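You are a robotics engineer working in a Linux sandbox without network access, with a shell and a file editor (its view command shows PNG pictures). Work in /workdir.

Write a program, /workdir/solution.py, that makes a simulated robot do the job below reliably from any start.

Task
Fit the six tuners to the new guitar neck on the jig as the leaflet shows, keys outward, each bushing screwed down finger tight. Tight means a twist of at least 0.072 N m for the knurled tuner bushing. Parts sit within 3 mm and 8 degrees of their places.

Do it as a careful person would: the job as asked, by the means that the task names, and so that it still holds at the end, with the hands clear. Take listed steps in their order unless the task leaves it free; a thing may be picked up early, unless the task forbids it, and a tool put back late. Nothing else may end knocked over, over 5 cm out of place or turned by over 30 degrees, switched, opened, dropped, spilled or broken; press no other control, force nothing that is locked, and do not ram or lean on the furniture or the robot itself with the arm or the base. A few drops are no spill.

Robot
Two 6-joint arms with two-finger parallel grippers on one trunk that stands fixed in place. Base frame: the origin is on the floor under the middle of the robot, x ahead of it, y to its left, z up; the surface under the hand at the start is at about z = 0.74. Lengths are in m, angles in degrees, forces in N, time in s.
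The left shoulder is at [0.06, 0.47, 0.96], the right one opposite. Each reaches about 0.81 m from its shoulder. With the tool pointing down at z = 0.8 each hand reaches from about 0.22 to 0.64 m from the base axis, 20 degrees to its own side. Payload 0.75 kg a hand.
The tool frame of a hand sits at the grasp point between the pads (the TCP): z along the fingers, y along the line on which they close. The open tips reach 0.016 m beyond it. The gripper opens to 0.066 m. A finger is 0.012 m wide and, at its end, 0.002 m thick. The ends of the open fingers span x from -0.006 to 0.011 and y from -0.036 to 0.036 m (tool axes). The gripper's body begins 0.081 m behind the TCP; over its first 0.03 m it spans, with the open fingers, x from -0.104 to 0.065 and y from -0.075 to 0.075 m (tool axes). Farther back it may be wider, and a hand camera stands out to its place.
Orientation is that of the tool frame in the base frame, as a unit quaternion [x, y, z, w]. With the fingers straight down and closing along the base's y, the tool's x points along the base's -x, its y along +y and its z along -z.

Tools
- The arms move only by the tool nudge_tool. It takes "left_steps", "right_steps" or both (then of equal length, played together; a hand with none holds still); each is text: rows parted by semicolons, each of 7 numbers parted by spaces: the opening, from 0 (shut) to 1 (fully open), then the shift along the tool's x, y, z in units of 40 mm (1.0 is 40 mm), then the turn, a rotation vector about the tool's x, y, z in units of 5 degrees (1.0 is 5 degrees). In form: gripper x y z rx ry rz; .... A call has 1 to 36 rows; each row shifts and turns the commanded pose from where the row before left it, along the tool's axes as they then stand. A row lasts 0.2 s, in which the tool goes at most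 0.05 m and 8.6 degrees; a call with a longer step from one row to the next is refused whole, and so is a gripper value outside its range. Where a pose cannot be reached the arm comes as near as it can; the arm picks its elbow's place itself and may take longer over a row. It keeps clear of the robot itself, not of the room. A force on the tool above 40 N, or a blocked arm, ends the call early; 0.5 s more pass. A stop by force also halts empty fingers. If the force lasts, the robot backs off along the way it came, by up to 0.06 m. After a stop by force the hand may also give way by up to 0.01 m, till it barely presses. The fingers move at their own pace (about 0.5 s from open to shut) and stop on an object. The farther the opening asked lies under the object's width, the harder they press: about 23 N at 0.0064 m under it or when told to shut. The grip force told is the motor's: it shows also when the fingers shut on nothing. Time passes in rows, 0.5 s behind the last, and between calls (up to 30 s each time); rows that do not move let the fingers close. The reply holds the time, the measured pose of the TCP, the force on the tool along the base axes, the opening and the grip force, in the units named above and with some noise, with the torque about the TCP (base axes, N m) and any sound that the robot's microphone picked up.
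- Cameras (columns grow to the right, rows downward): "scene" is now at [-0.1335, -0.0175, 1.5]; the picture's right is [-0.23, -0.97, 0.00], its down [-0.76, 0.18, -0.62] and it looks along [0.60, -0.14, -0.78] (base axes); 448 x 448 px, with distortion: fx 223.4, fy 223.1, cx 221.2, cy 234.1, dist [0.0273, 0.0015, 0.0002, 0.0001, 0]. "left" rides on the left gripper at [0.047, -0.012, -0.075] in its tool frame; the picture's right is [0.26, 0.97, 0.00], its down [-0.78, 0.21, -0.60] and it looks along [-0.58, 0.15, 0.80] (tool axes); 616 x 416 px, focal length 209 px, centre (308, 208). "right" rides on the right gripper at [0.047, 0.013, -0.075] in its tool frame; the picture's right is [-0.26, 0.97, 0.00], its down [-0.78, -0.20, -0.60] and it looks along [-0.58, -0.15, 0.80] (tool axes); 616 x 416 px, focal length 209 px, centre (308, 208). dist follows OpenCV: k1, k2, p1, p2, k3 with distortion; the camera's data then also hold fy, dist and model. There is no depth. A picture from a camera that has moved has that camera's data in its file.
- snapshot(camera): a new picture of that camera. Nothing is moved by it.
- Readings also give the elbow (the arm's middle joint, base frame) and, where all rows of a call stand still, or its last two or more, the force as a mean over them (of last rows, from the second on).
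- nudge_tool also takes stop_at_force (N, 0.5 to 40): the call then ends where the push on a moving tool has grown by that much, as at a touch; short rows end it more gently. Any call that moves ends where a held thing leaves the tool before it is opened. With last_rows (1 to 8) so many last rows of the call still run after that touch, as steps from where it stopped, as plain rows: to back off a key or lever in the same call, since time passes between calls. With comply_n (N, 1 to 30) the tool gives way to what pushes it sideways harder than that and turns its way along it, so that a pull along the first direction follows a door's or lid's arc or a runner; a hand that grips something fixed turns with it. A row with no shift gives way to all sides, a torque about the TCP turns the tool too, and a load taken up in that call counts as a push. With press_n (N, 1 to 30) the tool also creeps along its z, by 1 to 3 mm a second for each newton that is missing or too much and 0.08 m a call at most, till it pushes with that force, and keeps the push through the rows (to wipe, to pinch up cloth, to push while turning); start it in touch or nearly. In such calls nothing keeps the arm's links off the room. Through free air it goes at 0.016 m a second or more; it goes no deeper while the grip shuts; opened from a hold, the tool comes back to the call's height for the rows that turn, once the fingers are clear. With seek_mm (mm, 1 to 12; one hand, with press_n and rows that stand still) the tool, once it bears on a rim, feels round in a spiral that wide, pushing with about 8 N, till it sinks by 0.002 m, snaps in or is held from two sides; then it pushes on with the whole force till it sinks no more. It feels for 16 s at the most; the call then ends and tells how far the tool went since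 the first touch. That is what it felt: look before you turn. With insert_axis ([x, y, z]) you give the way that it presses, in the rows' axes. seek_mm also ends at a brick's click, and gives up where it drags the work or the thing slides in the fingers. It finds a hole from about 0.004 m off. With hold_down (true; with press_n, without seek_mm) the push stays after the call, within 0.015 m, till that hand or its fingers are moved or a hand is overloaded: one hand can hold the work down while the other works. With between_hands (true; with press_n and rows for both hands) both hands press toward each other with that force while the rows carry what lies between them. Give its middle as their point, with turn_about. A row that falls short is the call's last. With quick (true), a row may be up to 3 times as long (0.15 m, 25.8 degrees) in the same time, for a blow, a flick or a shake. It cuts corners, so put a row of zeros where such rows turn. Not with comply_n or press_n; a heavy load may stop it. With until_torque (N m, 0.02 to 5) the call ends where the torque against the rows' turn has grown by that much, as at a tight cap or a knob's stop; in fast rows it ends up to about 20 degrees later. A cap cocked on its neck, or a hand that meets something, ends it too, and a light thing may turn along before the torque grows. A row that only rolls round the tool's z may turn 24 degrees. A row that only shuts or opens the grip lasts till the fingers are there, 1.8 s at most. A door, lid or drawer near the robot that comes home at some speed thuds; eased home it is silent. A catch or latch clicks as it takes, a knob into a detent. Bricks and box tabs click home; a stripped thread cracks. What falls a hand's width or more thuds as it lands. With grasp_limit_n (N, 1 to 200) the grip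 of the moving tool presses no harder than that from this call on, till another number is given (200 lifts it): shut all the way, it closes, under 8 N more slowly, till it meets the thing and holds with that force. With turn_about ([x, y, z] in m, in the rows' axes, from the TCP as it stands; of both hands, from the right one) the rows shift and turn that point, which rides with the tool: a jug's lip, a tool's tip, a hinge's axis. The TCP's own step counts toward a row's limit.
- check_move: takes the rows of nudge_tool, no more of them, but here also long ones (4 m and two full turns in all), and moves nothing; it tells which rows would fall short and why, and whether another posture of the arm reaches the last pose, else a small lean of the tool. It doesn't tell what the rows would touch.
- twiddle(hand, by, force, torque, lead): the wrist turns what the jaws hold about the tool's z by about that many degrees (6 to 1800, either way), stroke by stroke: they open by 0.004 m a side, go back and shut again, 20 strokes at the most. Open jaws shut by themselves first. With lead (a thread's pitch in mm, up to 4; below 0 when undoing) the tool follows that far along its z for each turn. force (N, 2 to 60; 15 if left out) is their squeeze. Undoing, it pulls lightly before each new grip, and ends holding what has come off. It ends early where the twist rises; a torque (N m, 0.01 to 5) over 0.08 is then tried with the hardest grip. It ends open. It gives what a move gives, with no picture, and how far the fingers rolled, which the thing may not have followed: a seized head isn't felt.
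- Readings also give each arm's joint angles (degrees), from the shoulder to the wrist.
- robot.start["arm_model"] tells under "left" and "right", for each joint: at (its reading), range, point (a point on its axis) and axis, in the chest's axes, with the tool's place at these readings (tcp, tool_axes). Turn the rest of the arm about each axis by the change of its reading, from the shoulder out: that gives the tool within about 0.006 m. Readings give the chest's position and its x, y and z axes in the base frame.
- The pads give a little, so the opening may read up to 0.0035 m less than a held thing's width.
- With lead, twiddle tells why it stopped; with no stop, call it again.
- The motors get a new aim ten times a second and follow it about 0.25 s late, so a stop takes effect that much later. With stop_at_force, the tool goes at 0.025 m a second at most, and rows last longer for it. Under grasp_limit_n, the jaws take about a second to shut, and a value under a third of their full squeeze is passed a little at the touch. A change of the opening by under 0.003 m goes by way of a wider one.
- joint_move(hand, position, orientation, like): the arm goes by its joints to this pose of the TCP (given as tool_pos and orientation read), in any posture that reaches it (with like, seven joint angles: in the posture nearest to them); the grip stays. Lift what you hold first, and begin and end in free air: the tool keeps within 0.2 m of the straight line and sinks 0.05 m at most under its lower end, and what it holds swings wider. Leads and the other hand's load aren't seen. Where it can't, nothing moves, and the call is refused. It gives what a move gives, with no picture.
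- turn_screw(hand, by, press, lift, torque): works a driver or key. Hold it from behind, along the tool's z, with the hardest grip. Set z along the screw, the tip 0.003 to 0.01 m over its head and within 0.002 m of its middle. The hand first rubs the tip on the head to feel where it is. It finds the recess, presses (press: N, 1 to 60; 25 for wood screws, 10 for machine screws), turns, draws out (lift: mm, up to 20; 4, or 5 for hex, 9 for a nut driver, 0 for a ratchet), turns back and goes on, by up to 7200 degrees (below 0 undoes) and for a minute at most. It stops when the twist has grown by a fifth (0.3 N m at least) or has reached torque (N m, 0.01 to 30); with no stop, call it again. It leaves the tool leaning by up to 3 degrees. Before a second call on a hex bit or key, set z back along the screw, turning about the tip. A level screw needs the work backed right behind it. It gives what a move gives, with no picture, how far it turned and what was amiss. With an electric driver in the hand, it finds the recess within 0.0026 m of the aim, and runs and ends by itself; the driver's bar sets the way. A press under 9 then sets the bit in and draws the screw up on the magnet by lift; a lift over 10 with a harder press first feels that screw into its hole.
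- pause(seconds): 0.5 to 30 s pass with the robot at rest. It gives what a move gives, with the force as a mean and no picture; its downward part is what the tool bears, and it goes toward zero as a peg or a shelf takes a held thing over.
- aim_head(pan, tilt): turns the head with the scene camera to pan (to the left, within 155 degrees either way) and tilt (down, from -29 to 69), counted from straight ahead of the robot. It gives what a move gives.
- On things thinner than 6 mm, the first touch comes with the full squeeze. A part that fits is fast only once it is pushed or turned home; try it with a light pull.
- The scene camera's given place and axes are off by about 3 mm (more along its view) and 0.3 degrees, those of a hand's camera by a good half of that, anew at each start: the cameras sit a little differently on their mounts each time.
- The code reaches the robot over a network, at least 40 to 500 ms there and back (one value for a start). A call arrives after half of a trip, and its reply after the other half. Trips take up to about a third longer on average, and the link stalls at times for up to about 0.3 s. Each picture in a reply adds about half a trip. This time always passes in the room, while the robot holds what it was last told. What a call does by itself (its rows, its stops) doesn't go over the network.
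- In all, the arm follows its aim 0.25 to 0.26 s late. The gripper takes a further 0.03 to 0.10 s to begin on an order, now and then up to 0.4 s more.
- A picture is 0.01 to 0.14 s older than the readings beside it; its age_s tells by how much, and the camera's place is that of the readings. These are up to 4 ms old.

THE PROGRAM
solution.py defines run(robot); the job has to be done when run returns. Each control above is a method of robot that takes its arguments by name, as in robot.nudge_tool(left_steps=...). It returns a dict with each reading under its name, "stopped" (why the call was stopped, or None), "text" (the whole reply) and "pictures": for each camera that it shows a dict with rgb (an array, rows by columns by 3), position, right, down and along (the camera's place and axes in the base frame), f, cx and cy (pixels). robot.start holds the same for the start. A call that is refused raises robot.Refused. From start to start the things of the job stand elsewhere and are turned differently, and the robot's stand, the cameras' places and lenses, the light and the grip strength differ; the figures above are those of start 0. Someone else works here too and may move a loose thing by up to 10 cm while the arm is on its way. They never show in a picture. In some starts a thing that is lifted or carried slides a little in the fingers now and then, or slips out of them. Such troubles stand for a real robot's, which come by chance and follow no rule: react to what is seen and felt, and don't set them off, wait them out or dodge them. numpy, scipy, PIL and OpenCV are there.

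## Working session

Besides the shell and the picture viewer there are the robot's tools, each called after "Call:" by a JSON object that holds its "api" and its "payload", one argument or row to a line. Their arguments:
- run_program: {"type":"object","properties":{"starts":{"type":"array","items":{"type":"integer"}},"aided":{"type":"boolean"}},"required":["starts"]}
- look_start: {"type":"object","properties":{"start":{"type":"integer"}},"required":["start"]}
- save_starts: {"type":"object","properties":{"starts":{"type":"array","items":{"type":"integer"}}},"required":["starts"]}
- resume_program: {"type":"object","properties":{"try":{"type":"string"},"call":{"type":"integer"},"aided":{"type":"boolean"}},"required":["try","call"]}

Start 0 reads:
t: 0.0
left_tool_pos: [0.3147, 0.1605, 1.0424]
left_orientation: [0.001, 1.0, 0.005, -0.005]
left_force: [-0.1, 0.2, 0.2]
left_ft_torque: [0.03, -0.01, -0.01]
left_width: 0.0663
left_finger_force: 0.0
left_joint angles: [50.5, 8.6, 0.0, 82.4, 0.1, 89.8, 50.3]
left_elbow: [0.126, 0.3907, 1.2477]
right_tool_pos: [0.2761, -0.0819, 1.0422]
right_orientation: [-0.002, 1.0, -0.006, -0.004]
right_force: [1.1, -0.4, 0.6]
right_ft_torque: [-0.05, -0.03, -0.02]
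right_width: 0.066
right_finger_force: 0.0
right_joint angles: [60.8, 17.7, 0.0, 69.6, 0.1, 93.6, 60.6]
right_elbow: [0.1336, -0.3366, 1.2265]
chest position: [0.0001, 0.0001, 0.96]
chest axes: [[1.0, 0.0004, 0.0], [-0.0004, 1.0, 0.0], [0.0, 0.0, 1.0]]
head pan, tilt: [-13.4, 51.6]
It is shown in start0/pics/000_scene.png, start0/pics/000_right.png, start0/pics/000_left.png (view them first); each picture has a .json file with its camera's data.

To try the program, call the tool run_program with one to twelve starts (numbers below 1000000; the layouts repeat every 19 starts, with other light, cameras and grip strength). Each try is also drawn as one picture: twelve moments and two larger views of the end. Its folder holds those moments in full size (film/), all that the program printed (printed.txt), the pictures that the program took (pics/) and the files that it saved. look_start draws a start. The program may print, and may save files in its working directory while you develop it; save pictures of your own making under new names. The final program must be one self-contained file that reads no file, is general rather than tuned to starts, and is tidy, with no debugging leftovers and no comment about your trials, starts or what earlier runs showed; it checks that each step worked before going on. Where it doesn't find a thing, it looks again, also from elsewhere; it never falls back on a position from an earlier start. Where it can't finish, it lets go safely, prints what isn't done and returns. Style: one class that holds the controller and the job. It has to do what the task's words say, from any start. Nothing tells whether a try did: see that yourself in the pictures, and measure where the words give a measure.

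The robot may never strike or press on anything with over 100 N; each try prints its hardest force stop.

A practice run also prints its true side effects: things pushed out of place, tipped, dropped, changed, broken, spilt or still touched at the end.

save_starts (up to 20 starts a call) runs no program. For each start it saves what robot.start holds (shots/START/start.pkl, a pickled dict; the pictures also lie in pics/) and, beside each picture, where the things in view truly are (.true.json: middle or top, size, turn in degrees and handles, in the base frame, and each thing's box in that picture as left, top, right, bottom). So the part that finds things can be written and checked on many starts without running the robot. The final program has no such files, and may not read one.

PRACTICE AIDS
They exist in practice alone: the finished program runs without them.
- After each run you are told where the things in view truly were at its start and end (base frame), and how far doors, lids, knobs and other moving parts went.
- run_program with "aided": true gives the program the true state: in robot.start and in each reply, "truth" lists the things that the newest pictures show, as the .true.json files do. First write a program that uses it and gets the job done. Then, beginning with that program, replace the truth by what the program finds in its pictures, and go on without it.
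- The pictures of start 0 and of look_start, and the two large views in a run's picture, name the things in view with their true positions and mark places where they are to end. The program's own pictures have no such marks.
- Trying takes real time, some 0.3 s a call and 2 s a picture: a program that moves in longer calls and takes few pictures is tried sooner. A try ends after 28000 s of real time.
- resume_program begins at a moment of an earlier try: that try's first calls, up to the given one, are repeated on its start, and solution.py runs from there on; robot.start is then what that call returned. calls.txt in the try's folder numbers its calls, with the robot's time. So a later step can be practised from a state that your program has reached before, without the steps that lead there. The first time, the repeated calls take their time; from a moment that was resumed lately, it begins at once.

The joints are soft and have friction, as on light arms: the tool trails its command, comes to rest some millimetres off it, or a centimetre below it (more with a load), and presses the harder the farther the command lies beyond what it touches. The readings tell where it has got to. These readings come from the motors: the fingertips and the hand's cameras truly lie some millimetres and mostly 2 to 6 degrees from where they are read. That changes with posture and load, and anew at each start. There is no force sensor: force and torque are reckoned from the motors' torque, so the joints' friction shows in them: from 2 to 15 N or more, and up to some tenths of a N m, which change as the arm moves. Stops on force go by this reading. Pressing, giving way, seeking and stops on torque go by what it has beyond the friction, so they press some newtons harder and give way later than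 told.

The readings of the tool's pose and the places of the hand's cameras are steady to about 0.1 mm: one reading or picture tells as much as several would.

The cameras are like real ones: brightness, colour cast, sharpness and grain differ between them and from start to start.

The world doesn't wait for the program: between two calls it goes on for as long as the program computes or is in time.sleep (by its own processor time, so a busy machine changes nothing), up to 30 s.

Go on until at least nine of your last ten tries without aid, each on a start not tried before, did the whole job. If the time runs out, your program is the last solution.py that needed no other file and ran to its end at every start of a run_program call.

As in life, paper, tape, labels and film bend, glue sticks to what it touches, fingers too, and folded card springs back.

```bash
cd /workdir; ls -laR . | head -50; cat start0/pics/*.json; nproc; free -g; python3 -c "import cv2, scipy, numpy; print(cv2.__version__, scipy.__version__, numpy.__version__)"; pip list 2>/dev/null
```

```text
.:
total 16
drwxr-xr-x  4 agent agent 4096 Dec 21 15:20 .
drwxr-xr-x 22 root  root  4096 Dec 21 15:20 ..
drwxr-xr-x  2 agent agent 4096 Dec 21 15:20 pics
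drwxr-xr-x  3 agent agent 4096 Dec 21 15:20 start0

./pics:
total 8
drwxr-xr-x 2 agent agent 4096 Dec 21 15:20 .
drwxr-xr-x 4 agent agent 4096 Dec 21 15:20 ..

./start0:
total 12
drwxr-xr-x 3 agent agent 4096 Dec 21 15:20 .
drwxr-xr-x 4 agent agent 4096 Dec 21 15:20 ..
drwxr-xr-x 2 agent agent 4096 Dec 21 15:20 pics

./start0/pics:
total 904
drwxr-xr-x 2 agent agent   4096 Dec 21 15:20 .
drwxr-xr-x 3 agent agent   4096 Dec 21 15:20 ..
-rw-r--r-- 1 agent agent    198 Jan  1  1970 000_left.json
-rw-r--r-- 1 agent agent 333188 Jan  1  1970 000_left.png
-rw-r--r-- 1 agent agent    196 Jan  1  1970 000_right.json
-rw-r--r-- 1 agent agent 326645 Jan  1  1970 000_right.png
-rw-r--r-- 1 agent agent    275 Jan  1  1970 000_scene.json
-rw-r--r-- 1 agent agent 237684 Jan  1  1970 000_scene.png
{"position": [0.2676, 0.1475, 1.1179], "right": [-0.2524, 0.9675, 0.0119], "down": [0.7832, 0.1971, 0.5897], "along": [0.5682, 0.1582, -0.8075], "f": 209.2, "cx": 308.0, "cy": 208.0, "age_s": 0.091}{"position": [0.23, -0.068, 1.1184], "right": [0.2532, 0.9673, -0.0161], "down": [0.7823, -0.195, 0.5916], "along": [0.5692, -0.1624, -0.806], "f": 209.2, "cx": 308.0, "cy": 208.0, "age_s": 0.073}{"position": [-0.1335, -0.0175, 1.5], "right": [-0.2313, -0.9729, 0.0], "down": [-0.7625, 0.1813, -0.6211], "along": [0.6043, -0.1437, -0.7837], "f": 223.4, "cx": 221.2, "cy": 234.1, "fy": 223.1, "dist": [0.0273, 0.0015, 0.0002, 0.0001, 0], "model": "radial", "age_s": 0.078}2
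               total        used        free      shared  buff/cache   available
Mem:               3           0           3           0           0           3
Swap:              0           0           0
4.12.0 1.16.1 2.3.5
```

View /workdir/start0/pics/000_scene.png

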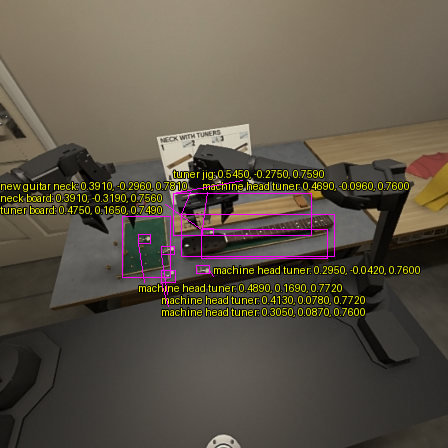

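View /workdir/start0/pics/000_right.png

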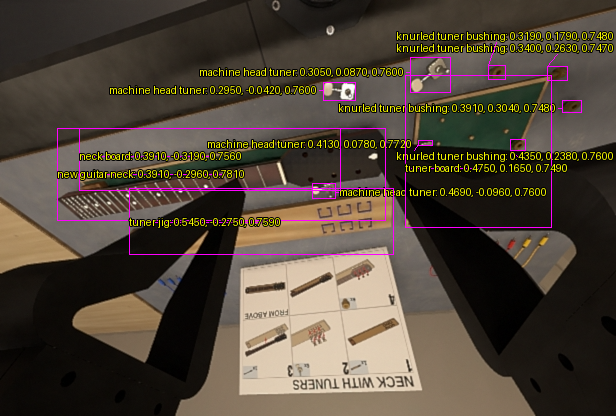

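View /workdir/start0/pics/000_left.png

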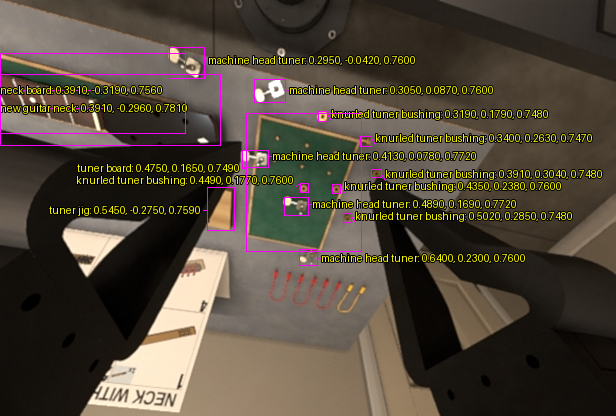

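Call:
{"api": "save_starts", "payload": {
  "starts": [0,1,2,3,4,5,6,7,8,9,10,11,12,13,14,15,16,17,18]
}}

```text
shots/0: start.pkl, pics/000_scene.true.json, pics/000_right.true.json, pics/000_left.true.json
shots/1: start.pkl, pics/000_scene.true.json, pics/000_right.true.json, pics/000_left.true.json
shots/2: start.pkl, pics/000_scene.true.json, pics/000_right.true.json, pics/000_left.true.json
shots/3: start.pkl, pics/000_scene.true.json, pics/000_right.true.json, pics/000_left.true.json
shots/4: start.pkl, pics/000_scene.true.json, pics/000_right.true.json, pics/000_left.true.json
shots/5: start.pkl, pics/000_scene.true.json, pics/000_right.true.json, pics/000_left.true.json
shots/6: start.pkl, pics/000_scene.true.json, pics/000_right.true.json, pics/000_left.true.json
shots/7: start.pkl, pics/000_scene.true.json, pics/000_right.true.json, pics/000_left.true.json
shots/8: start.pkl, pics/000_scene.true.json, pics/000_right.true.json, pics/000_left.true.json
shots/9: start.pkl, pics/000_scene.true.json, pics/000_right.true.json, pics/000_left.true.json
shots/10: start.pkl, pics/000_scene.true.json, pics/000_right.true.json, pics/000_left.true.json
shots/11: start.pkl, pics/000_scene.true.json, pics/000_right.true.json, pics/000_left.true.json
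shots/12: start.pkl, pics/000_scene.true.json, pics/000_right.true.json, pics/000_left.true.json
shots/13: start.pkl, pics/000_scene.true.json, pics/000_right.true.json, pics/000_left.true.json
shots/14: start.pkl, pics/000_scene.true.json, pics/000_right.true.json, pics/000_left.true.json
shots/15: start.pkl, pics/000_scene.true.json, pics/000_right.true.json, pics/000_left.true.json
shots/16: start.pkl, pics/000_scene.true.json, pics/000_right.true.json, pics/000_left.true.json
shots/17: start.pkl, pics/000_scene.true.json, pics/000_right.true.json, pics/000_left.true.json
shots/18: start.pkl, pics/000_scene.true.json, pics/000_right.true.json, pics/000_left.true.json
```

```bash
cd /workdir; ls -R shots | head -40; ls pics | head
```

```text
shots:
0
1
10
11
12
13
14
15
16
17
18
2
3
4
5
6
7
8
9

shots/0:
pics
start.pkl

shots/0/pics:
000_left.json
000_left.png
000_left.true.json
000_right.json
000_right.png
000_right.true.json
000_scene.json
000_scene.png
000_scene.true.json

shots/1:
pics
start.pkl
```

```bash
cd /workdir; cat shots/0/pics/000_right.true.json; echo; cat shots/0/pics/000_left.true.json; echo; python3 -c "
import pickle
d=pickle.load(open('shots/0/start.pkl','rb'))
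for k,v in d.items():
    if k=='pictures':
        for c,p in v.items(): print(c,{a:(b.shape if hasattr(b,'shape') else b) for a,b in p.items()})
    else: print(k,':',v)
"
```

```text
{"time_s": 0.0, "things": [{"name": "machine head tuner", "centre": [0.489, 0.169, 0.772], "size": [0.022, 0.047, 0.04], "yaw": 178.0, "tilt": 0, "foot_top_z": [0.752, 0.792]}, {"name": "machine head tuner", "centre": [0.64, 0.23, 0.76], "size": [0.022, 0.047, 0.04], "yaw": -125.0, "tilt": 0, "foot_top_z": [0.74, 0.781]}, {"name": "machine head tuner", "centre": [0.295, -0.042, 0.76], "size": [0.022, 0.047, 0.04], "yaw": 162.0, "tilt": 0, "foot_top_z": [0.74, 0.781], "box": [323, 82, 355, 100]}, {"name": "machine head tuner", "centre": [0.413, 0.078, 0.772], "size": [0.022, 0.047, 0.04], "yaw": -175.0, "tilt": 0, "foot_top_z": [0.752, 0.793], "box": [418, 140, 432, 145]}, {"name": "machine head tuner", "centre": [0.469, -0.096, 0.76], "size": [0.022, 0.047, 0.04], "yaw": -177.0, "tilt": 0, "foot_top_z": [0.74, 0.781], "box": [312, 183, 335, 198]}, {"name": "machine head tuner", "centre": [0.305, 0.087, 0.76], "size": [0.022, 0.047, 0.04], "yaw": -148.0, "tilt": 0, "foot_top_z": [0.74, 0.781], "box": [410, 57, 450, 92]}, {"name": "new guitar neck", "centre": [0.391, -0.296, 0.781], "size": [0.635, 0.082, 0.028], "yaw": -91.0, "tilt": 0, "foot_top_z": [0.767, 0.795], "box": [57, 128, 385, 220]}, {"name": "knurled tuner bushing", "centre": [0.34, 0.263, 0.747], "size": [0.015, 0.015, 0.015], "yaw": 8.0, "tilt": 90, "foot_top_z": [0.739, 0.756], "box": [547, 66, 567, 80]}, {"name": "knurled tuner bushing", "centre": [0.391, 0.304, 0.748], "size": [0.015, 0.015, 0.015], "yaw": -148.0, "tilt": 0, "foot_top_z": [0.74, 0.755], "box": [562, 100, 581, 112]}, {"name": "knurled tuner bushing", "centre":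 [0.435, 0.238, 0.76], "size": [0.015, 0.015, 0.015], "yaw": -23.0, "tilt": 0, "foot_top_z": [0.752, 0.767], "box": [510, 139, 525, 150]}, {"name": "knurled tuner bushing", "centre": [0.319, 0.179, 0.748], "size": [0.015, 0.015, 0.015], "yaw": -39.0, "tilt": 0, "foot_top_z": [0.74, 0.755], "box": [488, 65, 505, 79]}, {"name": "knurled tuner bushing", "centre": [0.502, 0.285, 0.748], "size": [0.015, 0.015, 0.015], "yaw": -179.0, "tilt": 0, "foot_top_z": [0.74, 0.755]}, {"name": "knurled tuner bushing", "centre": [0.449, 0.177, 0.76], "size": [0.015, 0.015, 0.015], "yaw": 36.0, "tilt": 0, "foot_top_z": [0.752, 0.767]}, {"name": "tuner board", "centre": [0.475, 0.165, 0.749], "size": [0.18, 0.27, 0.019], "yaw": -90.0, "tilt": 0, "foot_top_z": [0.74, 0.759], "box": [405, 75, 551, 227]}, {"name": "neck board", "centre": [0.391, -0.319, 0.756], "size": [0.54, 0.084, 0.032], "yaw": -91.0, "tilt": 0, "foot_top_z": [0.74, 0.772], "box": [79, 128, 340, 190]}, {"name": "tuner jig", "centre": [0.545, -0.275, 0.759], "size": [0.63, 0.1, 0.037], "yaw": -90.0, "tilt": 0, "foot_top_z": [0.74, 0.777], "box": [129, 188, 393, 254]}]}
{"time_s": 0.0, "things": [{"name": "machine head tuner", "centre": [0.489, 0.169, 0.772], "size": [0.022, 0.047, 0.04], "yaw": 178.0, "tilt": 0, "foot_top_z": [0.752, 0.792], "box": [284, 197, 308, 215]}, {"name": "machine head tuner", "centre": [0.64, 0.23, 0.76], "size": [0.022, 0.047, 0.04], "yaw": -125.0, "tilt": 0, "foot_top_z": [0.74, 0.781], "box": [299, 249, 317, 265]}, {"name": "machine head tuner", "centre": [0.295, -0.042, 0.76], "size": [0.022, 0.047, 0.04], "yaw": 162.0, "tilt": 0, "foot_top_z": [0.74, 0.781], "box": [169, 47, 204, 78]}, {"name": "machine head tuner", "centre": [0.413, 0.078, 0.772], "size": [0.022, 0.047, 0.04], "yaw": -175.0, "tilt":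 0, "foot_top_z": [0.752, 0.793], "box": [242, 150, 268, 167]}, {"name": "machine head tuner", "centre": [0.469, -0.096, 0.76], "size": [0.022, 0.047, 0.04], "yaw": -177.0, "tilt": 0, "foot_top_z": [0.74, 0.781]}, {"name": "machine head tuner", "centre": [0.305, 0.087, 0.76], "size": [0.022, 0.047, 0.04], "yaw": -148.0, "tilt": 0, "foot_top_z": [0.74, 0.781], "box": [254, 79, 285, 102]}, {"name": "new guitar neck", "centre": [0.391, -0.296, 0.781], "size": [0.635, 0.082, 0.028], "yaw": -91.0, "tilt": 0, "foot_top_z": [0.767, 0.795], "box": [0, 74, 220, 145]}, {"name": "knurled tuner bushing", "centre": [0.34, 0.263, 0.747], "size": [0.015, 0.015, 0.015], "yaw": 8.0, "tilt": 90, "foot_top_z": [0.739, 0.756], "box": [360, 136, 371, 146]}, {"name": "knurled tuner bushing", "centre": [0.391, 0.304, 0.748], "size": [0.015, 0.015, 0.015], "yaw": -148.0, "tilt": 0, "foot_top_z": [0.74, 0.755], "box": [371, 169, 381, 177]}, {"name": "knurled tuner bushing", "centre": [0.435, 0.238, 0.76], "size": [0.015, 0.015, 0.015], "yaw": -23.0, "tilt": 0, "foot_top_z": [0.752, 0.767], "box": [332, 184, 340, 193]}, {"name": "knurled tuner bushing", "centre": [0.319, 0.179, 0.748], "size": [0.015, 0.015, 0.015], "yaw": -39.0, "tilt": 0, "foot_top_z": [0.74, 0.755], "box": [318, 111, 327, 121]}, {"name": "knurled tuner bushing", "centre": [0.502, 0.285, 0.748], "size": [0.015, 0.015, 0.015], "yaw": -179.0, "tilt": 0, "foot_top_z": [0.74, 0.755], "box": [343, 213, 351, 222]}, {"name": "knurled tuner bushing", "centre": [0.449, 0.177, 0.76], "size": [0.015, 0.015, 0.015], "yaw": 36.0, "tilt": 0, "foot_top_z": [0.752, 0.767], "box": [300, 183, 308, 192]}, {"name": "tuner board", "centre": [0.475, 0.165, 0.749], "size": [0.18, 0.27, 0.019], "yaw": -90.0, "tilt": 0, "foot_top_z": [0.74, 0.759], "box":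 [246, 113, 361, 251]}, {"name": "neck board", "centre": [0.391, -0.319, 0.756], "size": [0.54, 0.084, 0.032], "yaw": -91.0, "tilt": 0, "foot_top_z": [0.74, 0.772], "box": [0, 53, 185, 133]}, {"name": "tuner jig", "centre": [0.545, -0.275, 0.759], "size": [0.63, 0.1, 0.037], "yaw": -90.0, "tilt": 0, "foot_top_z": [0.74, 0.777], "box": [207, 187, 234, 230]}]}
stopped : None
text : t: 0.0
left_tool_pos: [0.3147, 0.1605, 1.0424]
left_orientation: [0.001, 1.0, 0.005, -0.005]
left_force: [-0.1, 0.2, 0.2]
left_ft_torque: [0.03, -0.01, -0.01]
left_width: 0.0663
left_finger_force: 0.0
left_joint angles: [50.5, 8.6, 0.0, 82.4, 0.1, 89.8, 50.3]
left_elbow: [0.126, 0.3907, 1.2477]
right_tool_pos: [0.2761, -0.0819, 1.0422]
right_orientation: [-0.002, 1.0, -0.006, -0.004]
right_force: [1.1, -0.4, 0.6]
right_ft_torque: [-0.05, -0.03, -0.02]
right_width: 0.066
right_finger_force: 0.0
right_joint angles: [60.8, 17.7, 0.0, 69.6, 0.1, 93.6, 60.6]
right_elbow: [0.1336, -0.3366, 1.2265]
chest position: [0.0001, 0.0001, 0.96]
chest axes: [[1.0, 0.0004, 0.0], [-0.0004, 1.0, 0.0], [0.0, 0.0, 1.0]]
head pan, tilt: [-13.4, 51.6]
t : 0.0
left_tool_pos : [0.3147, 0.1605, 1.0424]
left_orientation : [0.001, 1.0, 0.005, -0.005]
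left_force : [-0.1, 0.2, 0.2]
left_ft_torque : [0.03, -0.01, -0.01]
left_width : 0.0663
left_finger_force : 0.0
left_joint angles : [50.5, 8.6, 0.0, 82.4, 0.1, 89.8, 50.3]
left_elbow : [0.126, 0.3907, 1.2477]
right_tool_pos : [0.2761, -0.0819, 1.0422]
right_orientation : [-0.002, 1.0, -0.006, -0.004]
right_force : [1.1, -0.4, 0.6]
right_ft_torque : [-0.05, -0.03, -0.02]
right_width : 0.066
right_finger_force : 0.0
right_joint angles : [60.8, 17.7, 0.0, 69.6, 0.1, 93.6, 60.6]
right_elbow : [0.1336, -0.3366, 1.2265]
chest position : [0.0001, 0.0001, 0.96]
chest axes : [[1.0, 0.0004, 0.0], [-0.0004, 1.0, 0.0], [0.0, 0.0, 1.0]]
head pan, tilt : [-13.4, 51.6]
scene {'position': (3,), 'right': (3,), 'down': (3,), 'along': (3,), 'f': 223.4, 'cx': 221.2, 'cy': 234.1, 'fy': 223.1, 'dist': (5,), 'model': 'radial', 'age_s': 0.078, 'rgb': (448, 448, 3)}
right {'position': (3,), 'right': (3,), 'down': (3,), 'along': (3,), 'f': 209.2, 'cx': 308.0, 'cy': 208.0, 'age_s': 0.073, 'rgb': (416, 616, 3)}
left {'position': (3,), 'right': (3,), 'down': (3,), 'along': (3,), 'f': 209.2, 'cx': 308.0, 'cy': 208.0, 'age_s': 0.091, 'rgb': (416, 616, 3)}
arm_model : {'left': {'at': [50.52, 8.64, 0.0, 82.39, 0.12, 89.82, 50.34], 'range': [[-175.0, 175.0], [-104.0, 70.0], [0.0, 0.0], [2.0, 178.0], [-175.0, 175.0], [-105.0, 126.0], [-175.0, 175.0]], 'point': [[0.06, 0.47, -0.048], [0.06, 0.47, 0.0], [0.06, 0.47, 0.0], [0.1261, 0.3898, 0.2876], [0.2532, 0.2354, 0.284], [0.3168, 0.1583, 0.2822], [0.3157, 0.1593, 0.1775]], 'axis': [[0.0, 0.0, -1.0], [0.7718, 0.6358, 0.0], [0.0, 0.0, 0.0], [0.7718, 0.6358, 0.0], [-0.6357, 0.7717, 0.018], [0.7718, 0.6358, -0.002], [0.011, -0.0102, 0.9999]], 'slides': [False, False, False, False, False, False, False], 'tcp': [0.3147, 0.1603, 0.0825], 'tool_axes': [[-0.9999, 0.0023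, 0.0102], [0.0024, 0.9999, 0.0102], [-0.0102, 0.0102, -0.9999]]}, 'right': {'at': [60.83, 17.67, 0.0, 69.62, 0.13, 93.64, 60.56], 'range': [[-175.0, 175.0], [-104.0, 70.0], [0.0, 0.0], [2.0, 178.0], [-175.0, 175.0], [-105.0, 126.0], [-175.0, 175.0]], 'point': [[0.06, -0.47, -0.048], [0.06, -0.47, 0.0], [0.06, -0.47, 0.0], [0.132, -0.341, 0.2678], [0.2294, -0.1665, 0.2772], [0.2781, -0.0793, 0.282], [0.2771, -0.0807, 0.1772]], 'axis': [[0.0, 0.0, 1.0], [-0.8731, 0.4875, 0.0], [0.0, 0.0, 0.0], [-0.8731, 0.4875, 0.0], [0.4869, 0.8722, 0.0473], [-0.8732, 0.4874, 0.0023], [-0.0099, -0.013, -0.9999]], 'slides': [False, False, False, False, False, False, False], 'tcp': [0.2762, -0.0819, 0.0822], 'tool_axes': [[-1.0, -0.0039, 0.0091], [-0.004, 0.9999, -0.013], [-0.0091, -0.013, -0.9999]]}}
```

```bash
cd /workdir; python3 -c "
from PIL import Image
for c in ['scene','right','left']:
    im=Image.open(f'shots/0/pics/000_{c}.png'); im=im.resize((im.width*3,im.height*3),Image.LANCZOS); im.save(f'/tmp/{c}.png')
"
```

```text
(no output)
```

View /tmp/right.png

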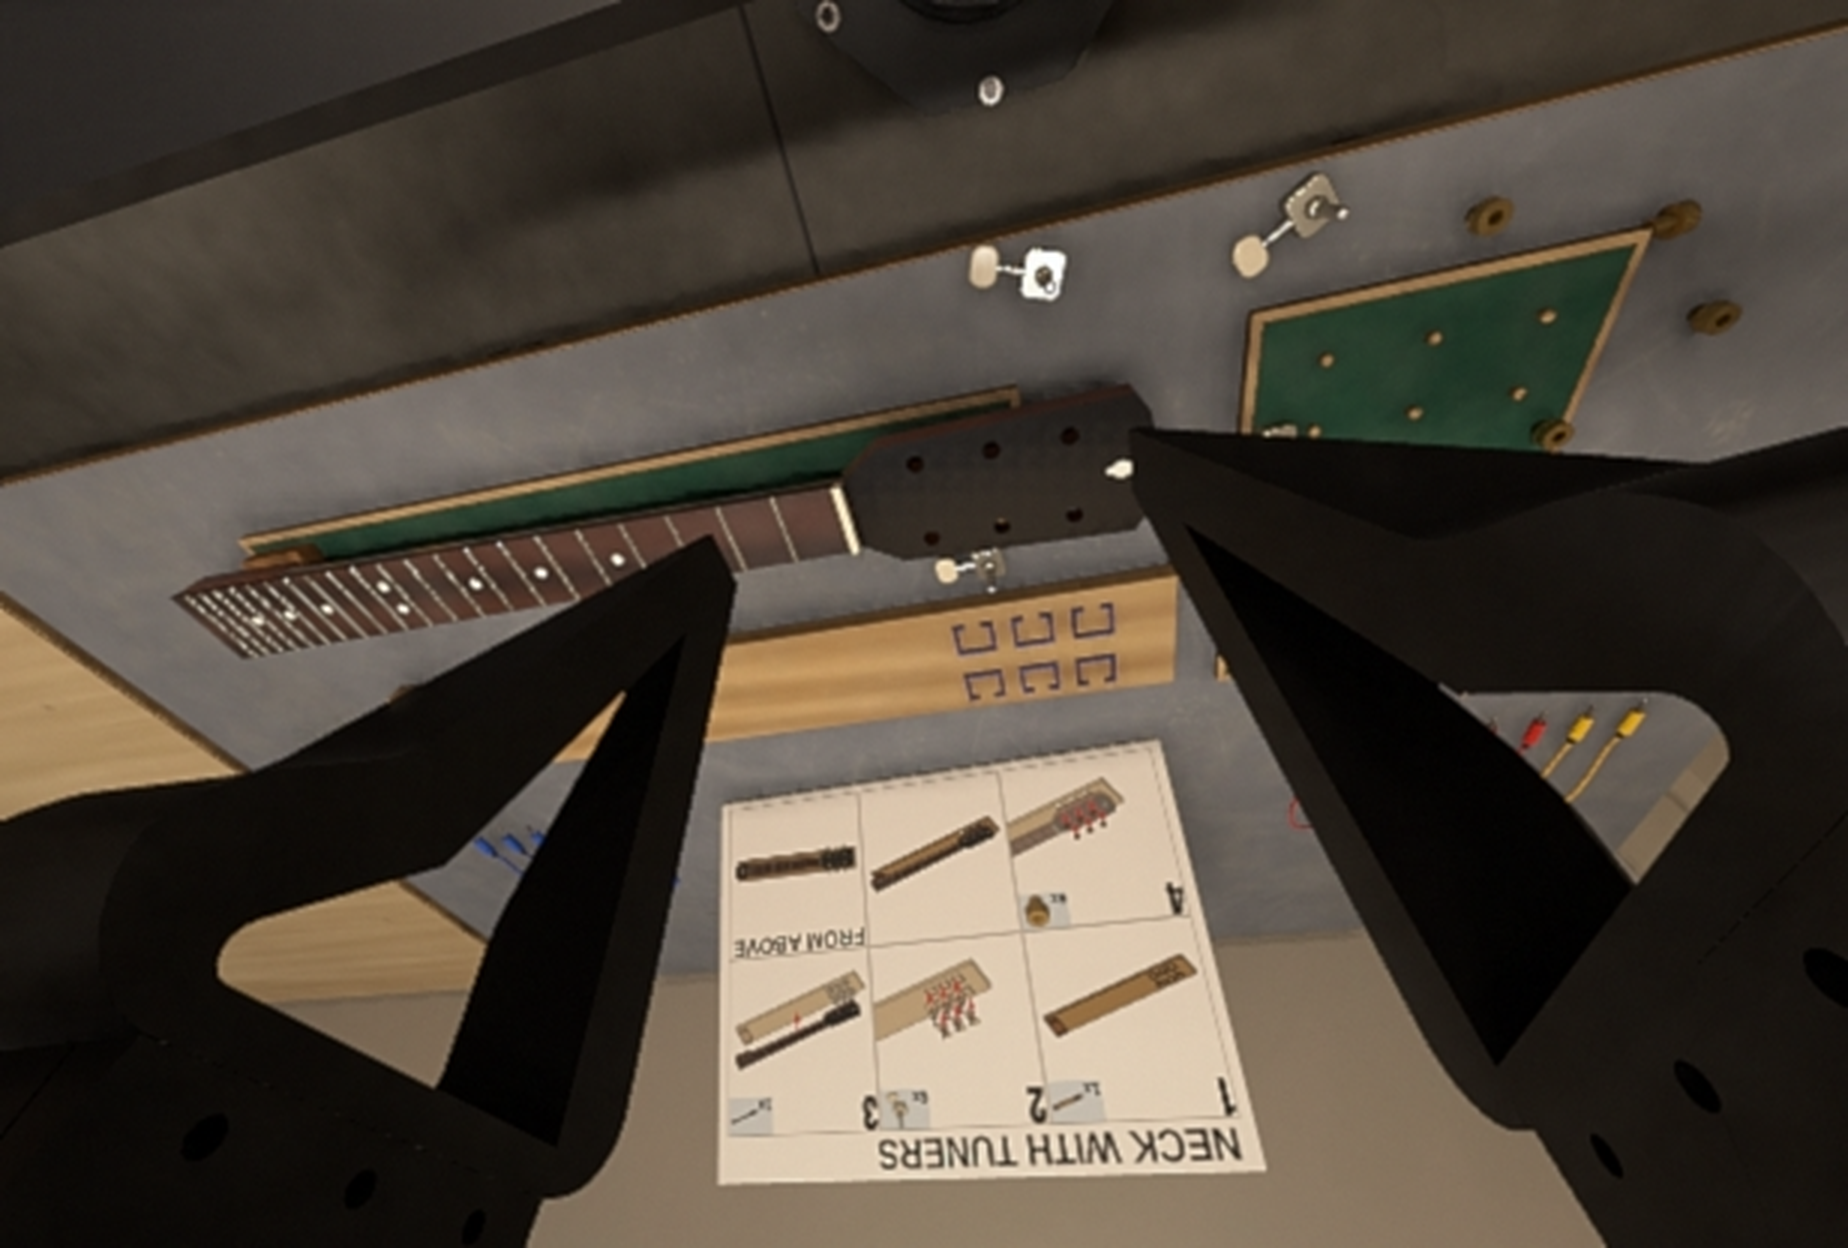

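View /tmp/scene.png

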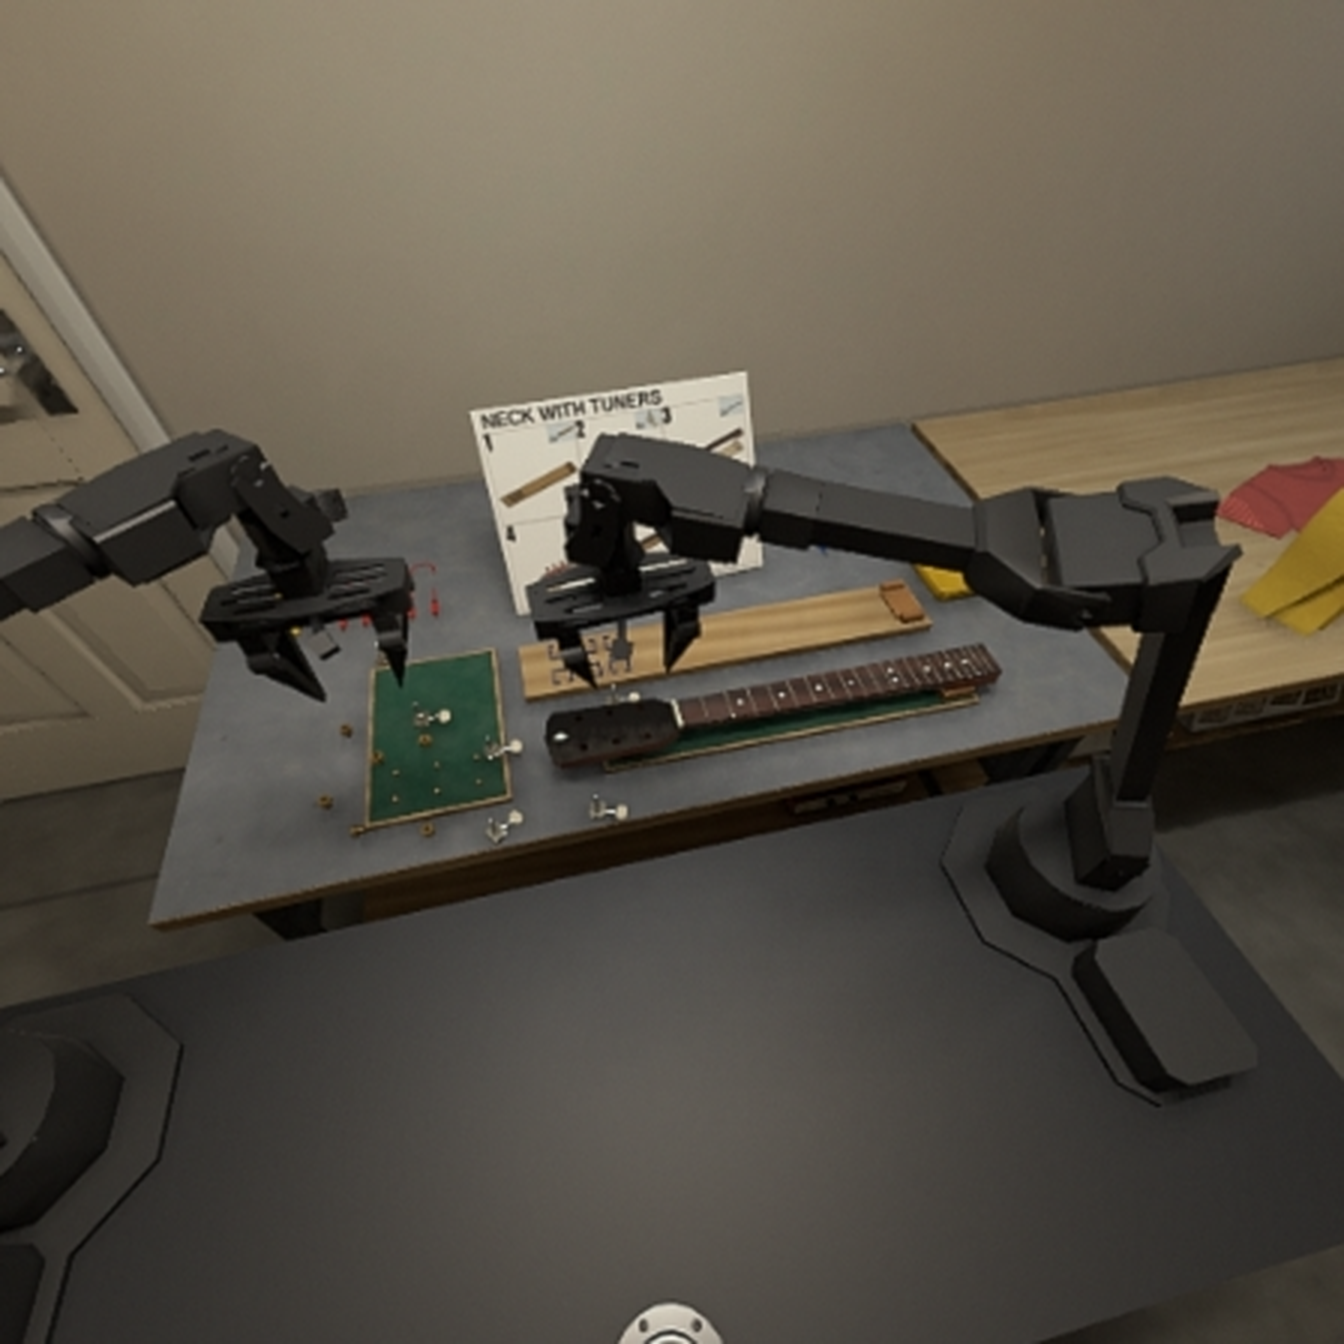

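```bash
cd /workdir; cat > /tmp/lay.py <<'E'
import json,glob
for s in range(19):
    th={}
    allt=[]
    for c in ['scene','right','left']:
        for t in json.load(open(f'shots/{s}/pics/000_{c}.true.json'))['things']:
            k=(t['name'],tuple(t['centre']))
            th[k]=t
    print('==',s)
    for n in ['tuner jig','new guitar neck','neck board','tuner board']:
        print('  ',n,[ (t['centre'],t['size'],t['yaw']) for k,t in th.items() if k[0]==n])
    for n in ['machine head tuner','knurled tuner bushing']:
        print('  ',n[-6:],' '.join('(%d,%d,%d|%d,%d)'%(t['centre'][0]*1000,t['centre'][1]*1000,t['centre'][2]*1000,t['yaw'],t['tilt']) for k,t in th.items() if k[0]==n))
    o=set(k[0] for k in th)-{'tuner jig','new guitar neck','neck board','tuner board','machine head tuner','knurled tuner bushing'}
    if o: print(o)
E
python3 /tmp/lay.py
python3 -c "
from PIL import Image
W=Image.new('RGB',(5*400,4*260))
for s in range(19):
    im=Image.open(f'/workdir/shots/{s}/pics/000_scene.png').crop((24,100,424,360)); W.paste(im,((s%5)*400,(s//5)*260))
W.save('/tmp/all.png')
"
```

```text
== 0
   tuner jig [([0.545, -0.275, 0.759], [0.63, 0.1, 0.037], -90.0)]
   new guitar neck [([0.391, -0.296, 0.781], [0.635, 0.082, 0.028], -91.0)]
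   neck board [([0.391, -0.319, 0.756], [0.54, 0.084, 0.032], -91.0)]
   tuner board [([0.475, 0.165, 0.749], [0.18, 0.27, 0.019], -90.0)]
    tuner (489,169,772|178,0) (640,230,760|-125,0) (295,-42,760|162,0) (413,78,772|-175,0) (469,-96,760|-177,0) (305,87,760|-148,0)
   ushing (340,263,747|8,90) (391,304,748|-148,0) (435,238,760|-23,0) (319,179,748|-39,0) (502,285,748|-179,0) (449,177,760|36,0)
== 1
   tuner jig [([0.545, -0.275, 0.759], [0.63, 0.1, 0.037], -90.0)]
   new guitar neck [([0.401, -0.352, 0.781], [0.635, 0.082, 0.028], -97.0)]
   neck board [([0.398, -0.375, 0.756], [0.54, 0.084, 0.032], -97.0)]
   tuner board [([0.475, 0.165, 0.749], [0.18, 0.27, 0.019], -90.0)]
    tuner (420,242,772|-89,0) (643,125,760|-62,0) (464,169,772|108,0) (595,221,772|41,0) (557,317,760|28,0) (470,100,772|87,0)
   ushing (290,-73,748|84,0) (343,61,748|141,0) (439,56,748|6,0) (345,123,760|14,0) (441,287,748|-110,0) (288,176,748|170,0)
== 2
   tuner jig [([0.545, -0.275, 0.759], [0.63, 0.1, 0.037], -90.0)]
   new guitar neck [([0.398, -0.327, 0.781], [0.635, 0.082, 0.028], -93.0)]
   neck board [([0.397, -0.349, 0.756], [0.54, 0.084, 0.032], -93.0)]
   tuner board [([0.475, 0.165, 0.749], [0.18, 0.27, 0.019], -90.0)]
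    tuner (443,277,764|44,25) (654,219,760|-14,0) (510,303,760|132,0) (592,209,772|-105,0) (450,110,772|83,0) (618,90,766|138,16)
   ushing (357,80,760|158,0) (430,207,760|65,0) (297,178,748|156,0) (510,197,760|-153,0) (463,168,760|-112,0)
== 3
   tuner jig [([0.545, -0.275, 0.759], [0.63, 0.1, 0.037], -90.0)]
   new guitar neck [([0.374, -0.316, 0.781], [0.635, 0.082, 0.028], -89.0)]
   neck board [([0.375, -0.338, 0.756], [0.54, 0.084, 0.032], -89.0)]
   tuner board [([0.475, 0.165, 0.749], [0.18, 0.27, 0.019], -90.0)]
    tuner (523,297,748|99,106) (460,13,760|-161,0) (490,120,772|46,0) (411,319,760|-41,0) (438,274,763|92,37) (644,183,760|-106,0)
   ushing (407,134,760|14,0) (315,155,748|-175,0) (293,-163,748|-63,0) (648,92,748|-54,0) (618,244,748|-73,0) (428,150,760|-151,0)
== 4
   tuner jig []
   new guitar neck [([0.452, -0.282, 0.781], [0.635, 0.082, 0.028], -88.0)]
   neck board [([0.452, -0.305, 0.756], [0.54, 0.084, 0.032], -88.0)]
   tuner board [([0.525, 0.215, 0.749], [0.18, 0.27, 0.019], -90.0)]
    tuner (375,309,765|-153,14) (362,134,760|164,0) (396,208,772|-32,0) (423,331,760|178,0) (687,232,760|-78,0) (543,212,772|61,0)
   ushing (634,287,760|82,0) (453,237,760|32,0) (428,111,748|43,0) (541,287,760|72,0) (668,331,748|-35,0)
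== 5
   tuner jig []
   new guitar neck [([0.374, -0.277, 0.781], [0.635, 0.082, 0.028], -91.0)]
   neck board [([0.373, -0.3, 0.756], [0.54, 0.084, 0.032], -91.0)]
   tuner board [([0.475, 0.165, 0.749], [0.18, 0.27, 0.019], -90.0)]
    tuner (420,98,772|152,0) (503,119,772|153,0) (397,270,766|-152,15) (629,203,762|-7,42) (627,100,766|67,15) (305,194,760|-136,0)
   ushing (488,311,748|45,0) (557,310,748|-156,0) (633,54,748|-140,0) (452,281,748|-81,0) (363,154,760|147,0)
== 6
   tuner jig [([0.595, -0.225, 0.759], [0.63, 0.1, 0.037], -90.0)]
   new guitar neck [([0.428, -0.266, 0.781], [0.635, 0.082, 0.028], -83.0)]
   neck board [([0.431, -0.288, 0.756], [0.54, 0.084, 0.032], -83.0)]
   tuner board [([0.525, 0.215, 0.749], [0.18, 0.27, 0.019], -90.0)]
    tuner (374,324,760|166,0) (468,160,772|-30,0) (658,132,772|-159,0) (659,325,760|-96,0) (648,188,772|78,0) (440,327,760|89,0)
   ushing (625,246,760|78,0) (532,296,760|-159,0) (573,239,760|-60,0) (484,363,748|63,0) (355,238,748|2,0) (359,273,747|-19,180)
== 7
   tuner jig [([0.495, -0.325, 0.759], [0.63, 0.1, 0.037], -90.0)]
   new guitar neck [([0.34, -0.323, 0.781], [0.635, 0.082, 0.028], -93.0)]
   neck board [([0.339, -0.346, 0.756], [0.54, 0.084, 0.032], -93.0)]
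   tuner board [([0.425, 0.115, 0.749], [0.18, 0.27, 0.019], -90.0)]
    tuner (267,84,760|22,0) (589,28,760|-69,0) (485,63,772|-133,0) (504,266,760|75,0) (565,237,760|92,0) (278,258,760|3,0)
   ushing (539,72,760|-8,0) (319,29,760|-15,0) (416,47,760|56,0) (317,239,747|-51,180) (280,194,748|53,0) (407,236,747|47,180)
== 8
   tuner jig []
   new guitar neck [([0.392, -0.309, 0.781], [0.635, 0.082, 0.028], -92.0)]
   neck board [([0.391, -0.331, 0.756], [0.54, 0.084, 0.032], -92.0)]
   tuner board [([0.475, 0.165, 0.749], [0.18, 0.27, 0.019], -90.0)]
    tuner (618,237,767|77,19) (539,238,772|64,0) (639,72,760|-107,0) (345,306,760|-167,0) (434,321,760|-27,0) (319,207,764|47,26)
   ushing (391,121,760|-2,0) (522,147,760|-178,0) (359,43,747|-9,180) (461,205,760|-115,0) (486,108,760|35,0) (308,96,748|136,0)
== 9
   tuner jig [([0.595, -0.125, 0.759], [0.63, 0.1, 0.037], -90.0)]
   new guitar neck [([0.454, -0.171, 0.781], [0.635, 0.082, 0.028], -90.0)]
   neck board [([0.454, -0.193, 0.756], [0.54, 0.084, 0.032], -90.0)]
   tuner board [([0.525, 0.315, 0.749], [0.18, 0.27, 0.019], -90.0)]
    tuner (416,184,747|-100,107) (426,363,772|104,0) (344,293,760|-167,0) (677,266,765|136,15) (478,209,760|-76,0) (703,345,760|-25,0)
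   ushing (510,457,748|-80,0) (384,411,747|45,90) (365,108,748|116,0) (340,233,748|-136,0) (438,457,748|-46,0) (655,421,747|173,69)
== 10
   tuner jig [([0.545, -0.325, 0.759], [0.63, 0.1, 0.037], -90.0)]
   new guitar neck [([0.385, -0.373, 0.781], [0.635, 0.082, 0.028], -89.0)]
   neck board [([0.385, -0.395, 0.756], [0.54, 0.084, 0.032], -89.0)]
   tuner board [([0.475, 0.115, 0.749], [0.18, 0.27, 0.019], -90.0)]
    tuner (591,231,760|-140,0) (394,253,760|4,0) (534,159,772|-100,0) (309,71,760|-137,0) (639,29,760|22,0) (465,223,765|-138,14)
   ushing (435,121,760|-77,0) (329,195,747|89,90) (291,121,748|-75,0) (621,141,747|-90,90) (466,-91,748|-35,0) (293,-82,748|46,0)
== 11
   tuner jig [([0.545, -0.175, 0.759], [0.63, 0.1, 0.037], -90.0)]
   new guitar neck [([0.379, -0.224, 0.781], [0.635, 0.082, 0.028], -88.0)]
   neck board [([0.38, -0.247, 0.756], [0.54, 0.084, 0.032], -88.0)]
   tuner board [([0.475, 0.265, 0.749], [0.18, 0.27, 0.019], -90.0)]
    tuner (519,216,772|-16,0) (627,266,760|-176,0) (300,237,760|-38,0) (329,303,760|-1,0) (419,401,747|-94,107) (352,384,760|173,0)
   ushing (305,139,748|-123,0) (422,160,748|-143,0) (523,413,748|88,0) (514,378,748|12,0) (560,394,748|-48,0) (559,249,760|-133,0)
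== 12
   tuner jig [([0.545, -0.175, 0.759], [0.63, 0.1, 0.037], -90.0)]
   new guitar neck [([0.386, -0.186, 0.781], [0.635, 0.082, 0.028], -91.0)]
   neck board [([0.385, -0.208, 0.756], [0.54, 0.084, 0.032], -91.0)]
   tuner board [([0.475, 0.265, 0.749], [0.18, 0.27, 0.019], -90.0)]
    tuner (461,264,772|93,0) (325,404,760|-50,0) (476,341,772|-73,0) (641,331,760|-124,0) (340,196,772|42,0) (545,294,772|118,0)
   ushing (513,224,760|-102,0) (606,378,748|156,0) (462,-11,748|-81,0) (348,383,747|-104,180) (405,392,748|117,0) (296,-16,748|7,0)
== 13
   tuner jig []
   new guitar neck [([0.38, -0.287, 0.781], [0.635, 0.082, 0.028], -90.0)]
   neck board [([0.38, -0.31, 0.756], [0.54, 0.084, 0.032], -90.0)]
   tuner board [([0.474, 0.166, 0.749], [0.18, 0.27, 0.019], -88.0)]
    tuner (393,310,760|53,0) (314,203,764|126,23) (633,111,764|-130,24) (475,217,772|-60,0) (515,281,760|135,0) (611,298,751|52,90)
   ushing (464,172,760|35,0) (313,1,748|-30,0) (456,26,748|-33,0) (533,151,760|-171,0) (456,-53,748|159,0) (309,100,747|-99,180)
{'red mini plug'}
== 14
   tuner jig [([0.595, -0.175, 0.759], [0.63, 0.1, 0.037], -90.0)]
   new guitar neck [([0.459, -0.268, 0.781], [0.635, 0.082, 0.028], -93.0)]
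   neck board [([0.457, -0.29, 0.756], [0.54, 0.084, 0.032], -93.0)]
   tuner board [([0.525, 0.265, 0.749], [0.18, 0.27, 0.019], -90.0)]
    tuner (544,409,760|-154,0) (624,335,772|-76,0) (455,205,772|-122,0) (563,157,763|80,35) (412,319,772|-65,0) (447,402,760|-24,0)
   ushing (515,316,760|139,0) (636,184,760|119,0) (625,376,748|-74,0) (510,129,748|116,0) (382,376,748|179,0) (346,249,748|98,0)
== 15
   tuner jig []
   new guitar neck [([0.393, -0.353, 0.781], [0.635, 0.082, 0.028], -93.0)]
   neck board [([0.392, -0.375, 0.756], [0.54, 0.084, 0.032], -93.0)]
   tuner board [([0.475, 0.165, 0.749], [0.18, 0.27, 0.019], -90.0)]
    tuner (420,294,747|-72,107) (634,102,760|13,0) (347,200,772|-24,0) (557,187,772|96,0) (639,178,760|-103,0) (537,56,763|87,36)
   ushing (467,266,747|-179,90) (290,215,748|-157,0) (375,78,760|-141,0) (638,249,748|-156,0) (410,61,748|55,0) (310,82,748|16,0)
== 16
   tuner jig []
   new guitar neck [([0.427, -0.251, 0.781], [0.635, 0.082, 0.028], -90.0)]
   neck board [([0.427, -0.274, 0.756], [0.54, 0.084, 0.032], -90.0)]
   tuner board [([0.55, 0.209, 0.749], [0.18, 0.27, 0.019], -86.0)]
    tuner (509,216,772|173,0) (616,261,772|171,0) (546,360,760|-64,0) (371,164,751|152,90) (468,354,760|-174,0) (662,186,772|-67,0)
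   ushing (439,323,747|79,180) (502,-82,748|-150,0) (355,33,748|-43,0) (582,314,748|-27,0) (656,257,760|-95,0)
== 17
   tuner jig [([0.545, -0.225, 0.759], [0.63, 0.1, 0.037], -90.0)]
   new guitar neck [([0.412, -0.304, 0.781], [0.635, 0.082, 0.028], -89.0)]
   neck board [([0.412, -0.326, 0.756], [0.54, 0.084, 0.032], -89.0)]
   tuner board [([0.475, 0.215, 0.749], [0.18, 0.27, 0.019], -90.0)]
    tuner (302,170,760|-20,0) (304,232,751|59,90) (643,171,760|154,0) (454,314,766|134,16) (528,313,766|-128,16) (357,353,760|-168,0)
   ushing (301,58,748|-135,0) (460,203,760|-52,0) (450,127,760|-90,0) (593,114,748|107,0) (549,169,760|119,0) (483,111,748|180,0)
== 18
   tuner jig [([0.545, -0.125, 0.759], [0.63, 0.1, 0.037], -90.0)]
   new guitar neck [([0.41, -0.121, 0.781], [0.635, 0.082, 0.028], -89.0)]
   neck board [([0.411, -0.144, 0.756], [0.54, 0.084, 0.032], -89.0)]
   tuner board [([0.475, 0.315, 0.749], [0.18, 0.27, 0.019], -90.0)]
    tuner (648,225,760|-42,0) (394,450,760|-173,0) (309,159,760|177,0) (516,410,768|-173,22) (463,464,760|21,0) (604,392,772|158,0)
   ushing (394,270,760|4,0) (424,241,760|29,0) (335,432,748|-65,0) (331,223,748|-119,0) (408,397,760|88,0) (319,347,748|54,0)
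```

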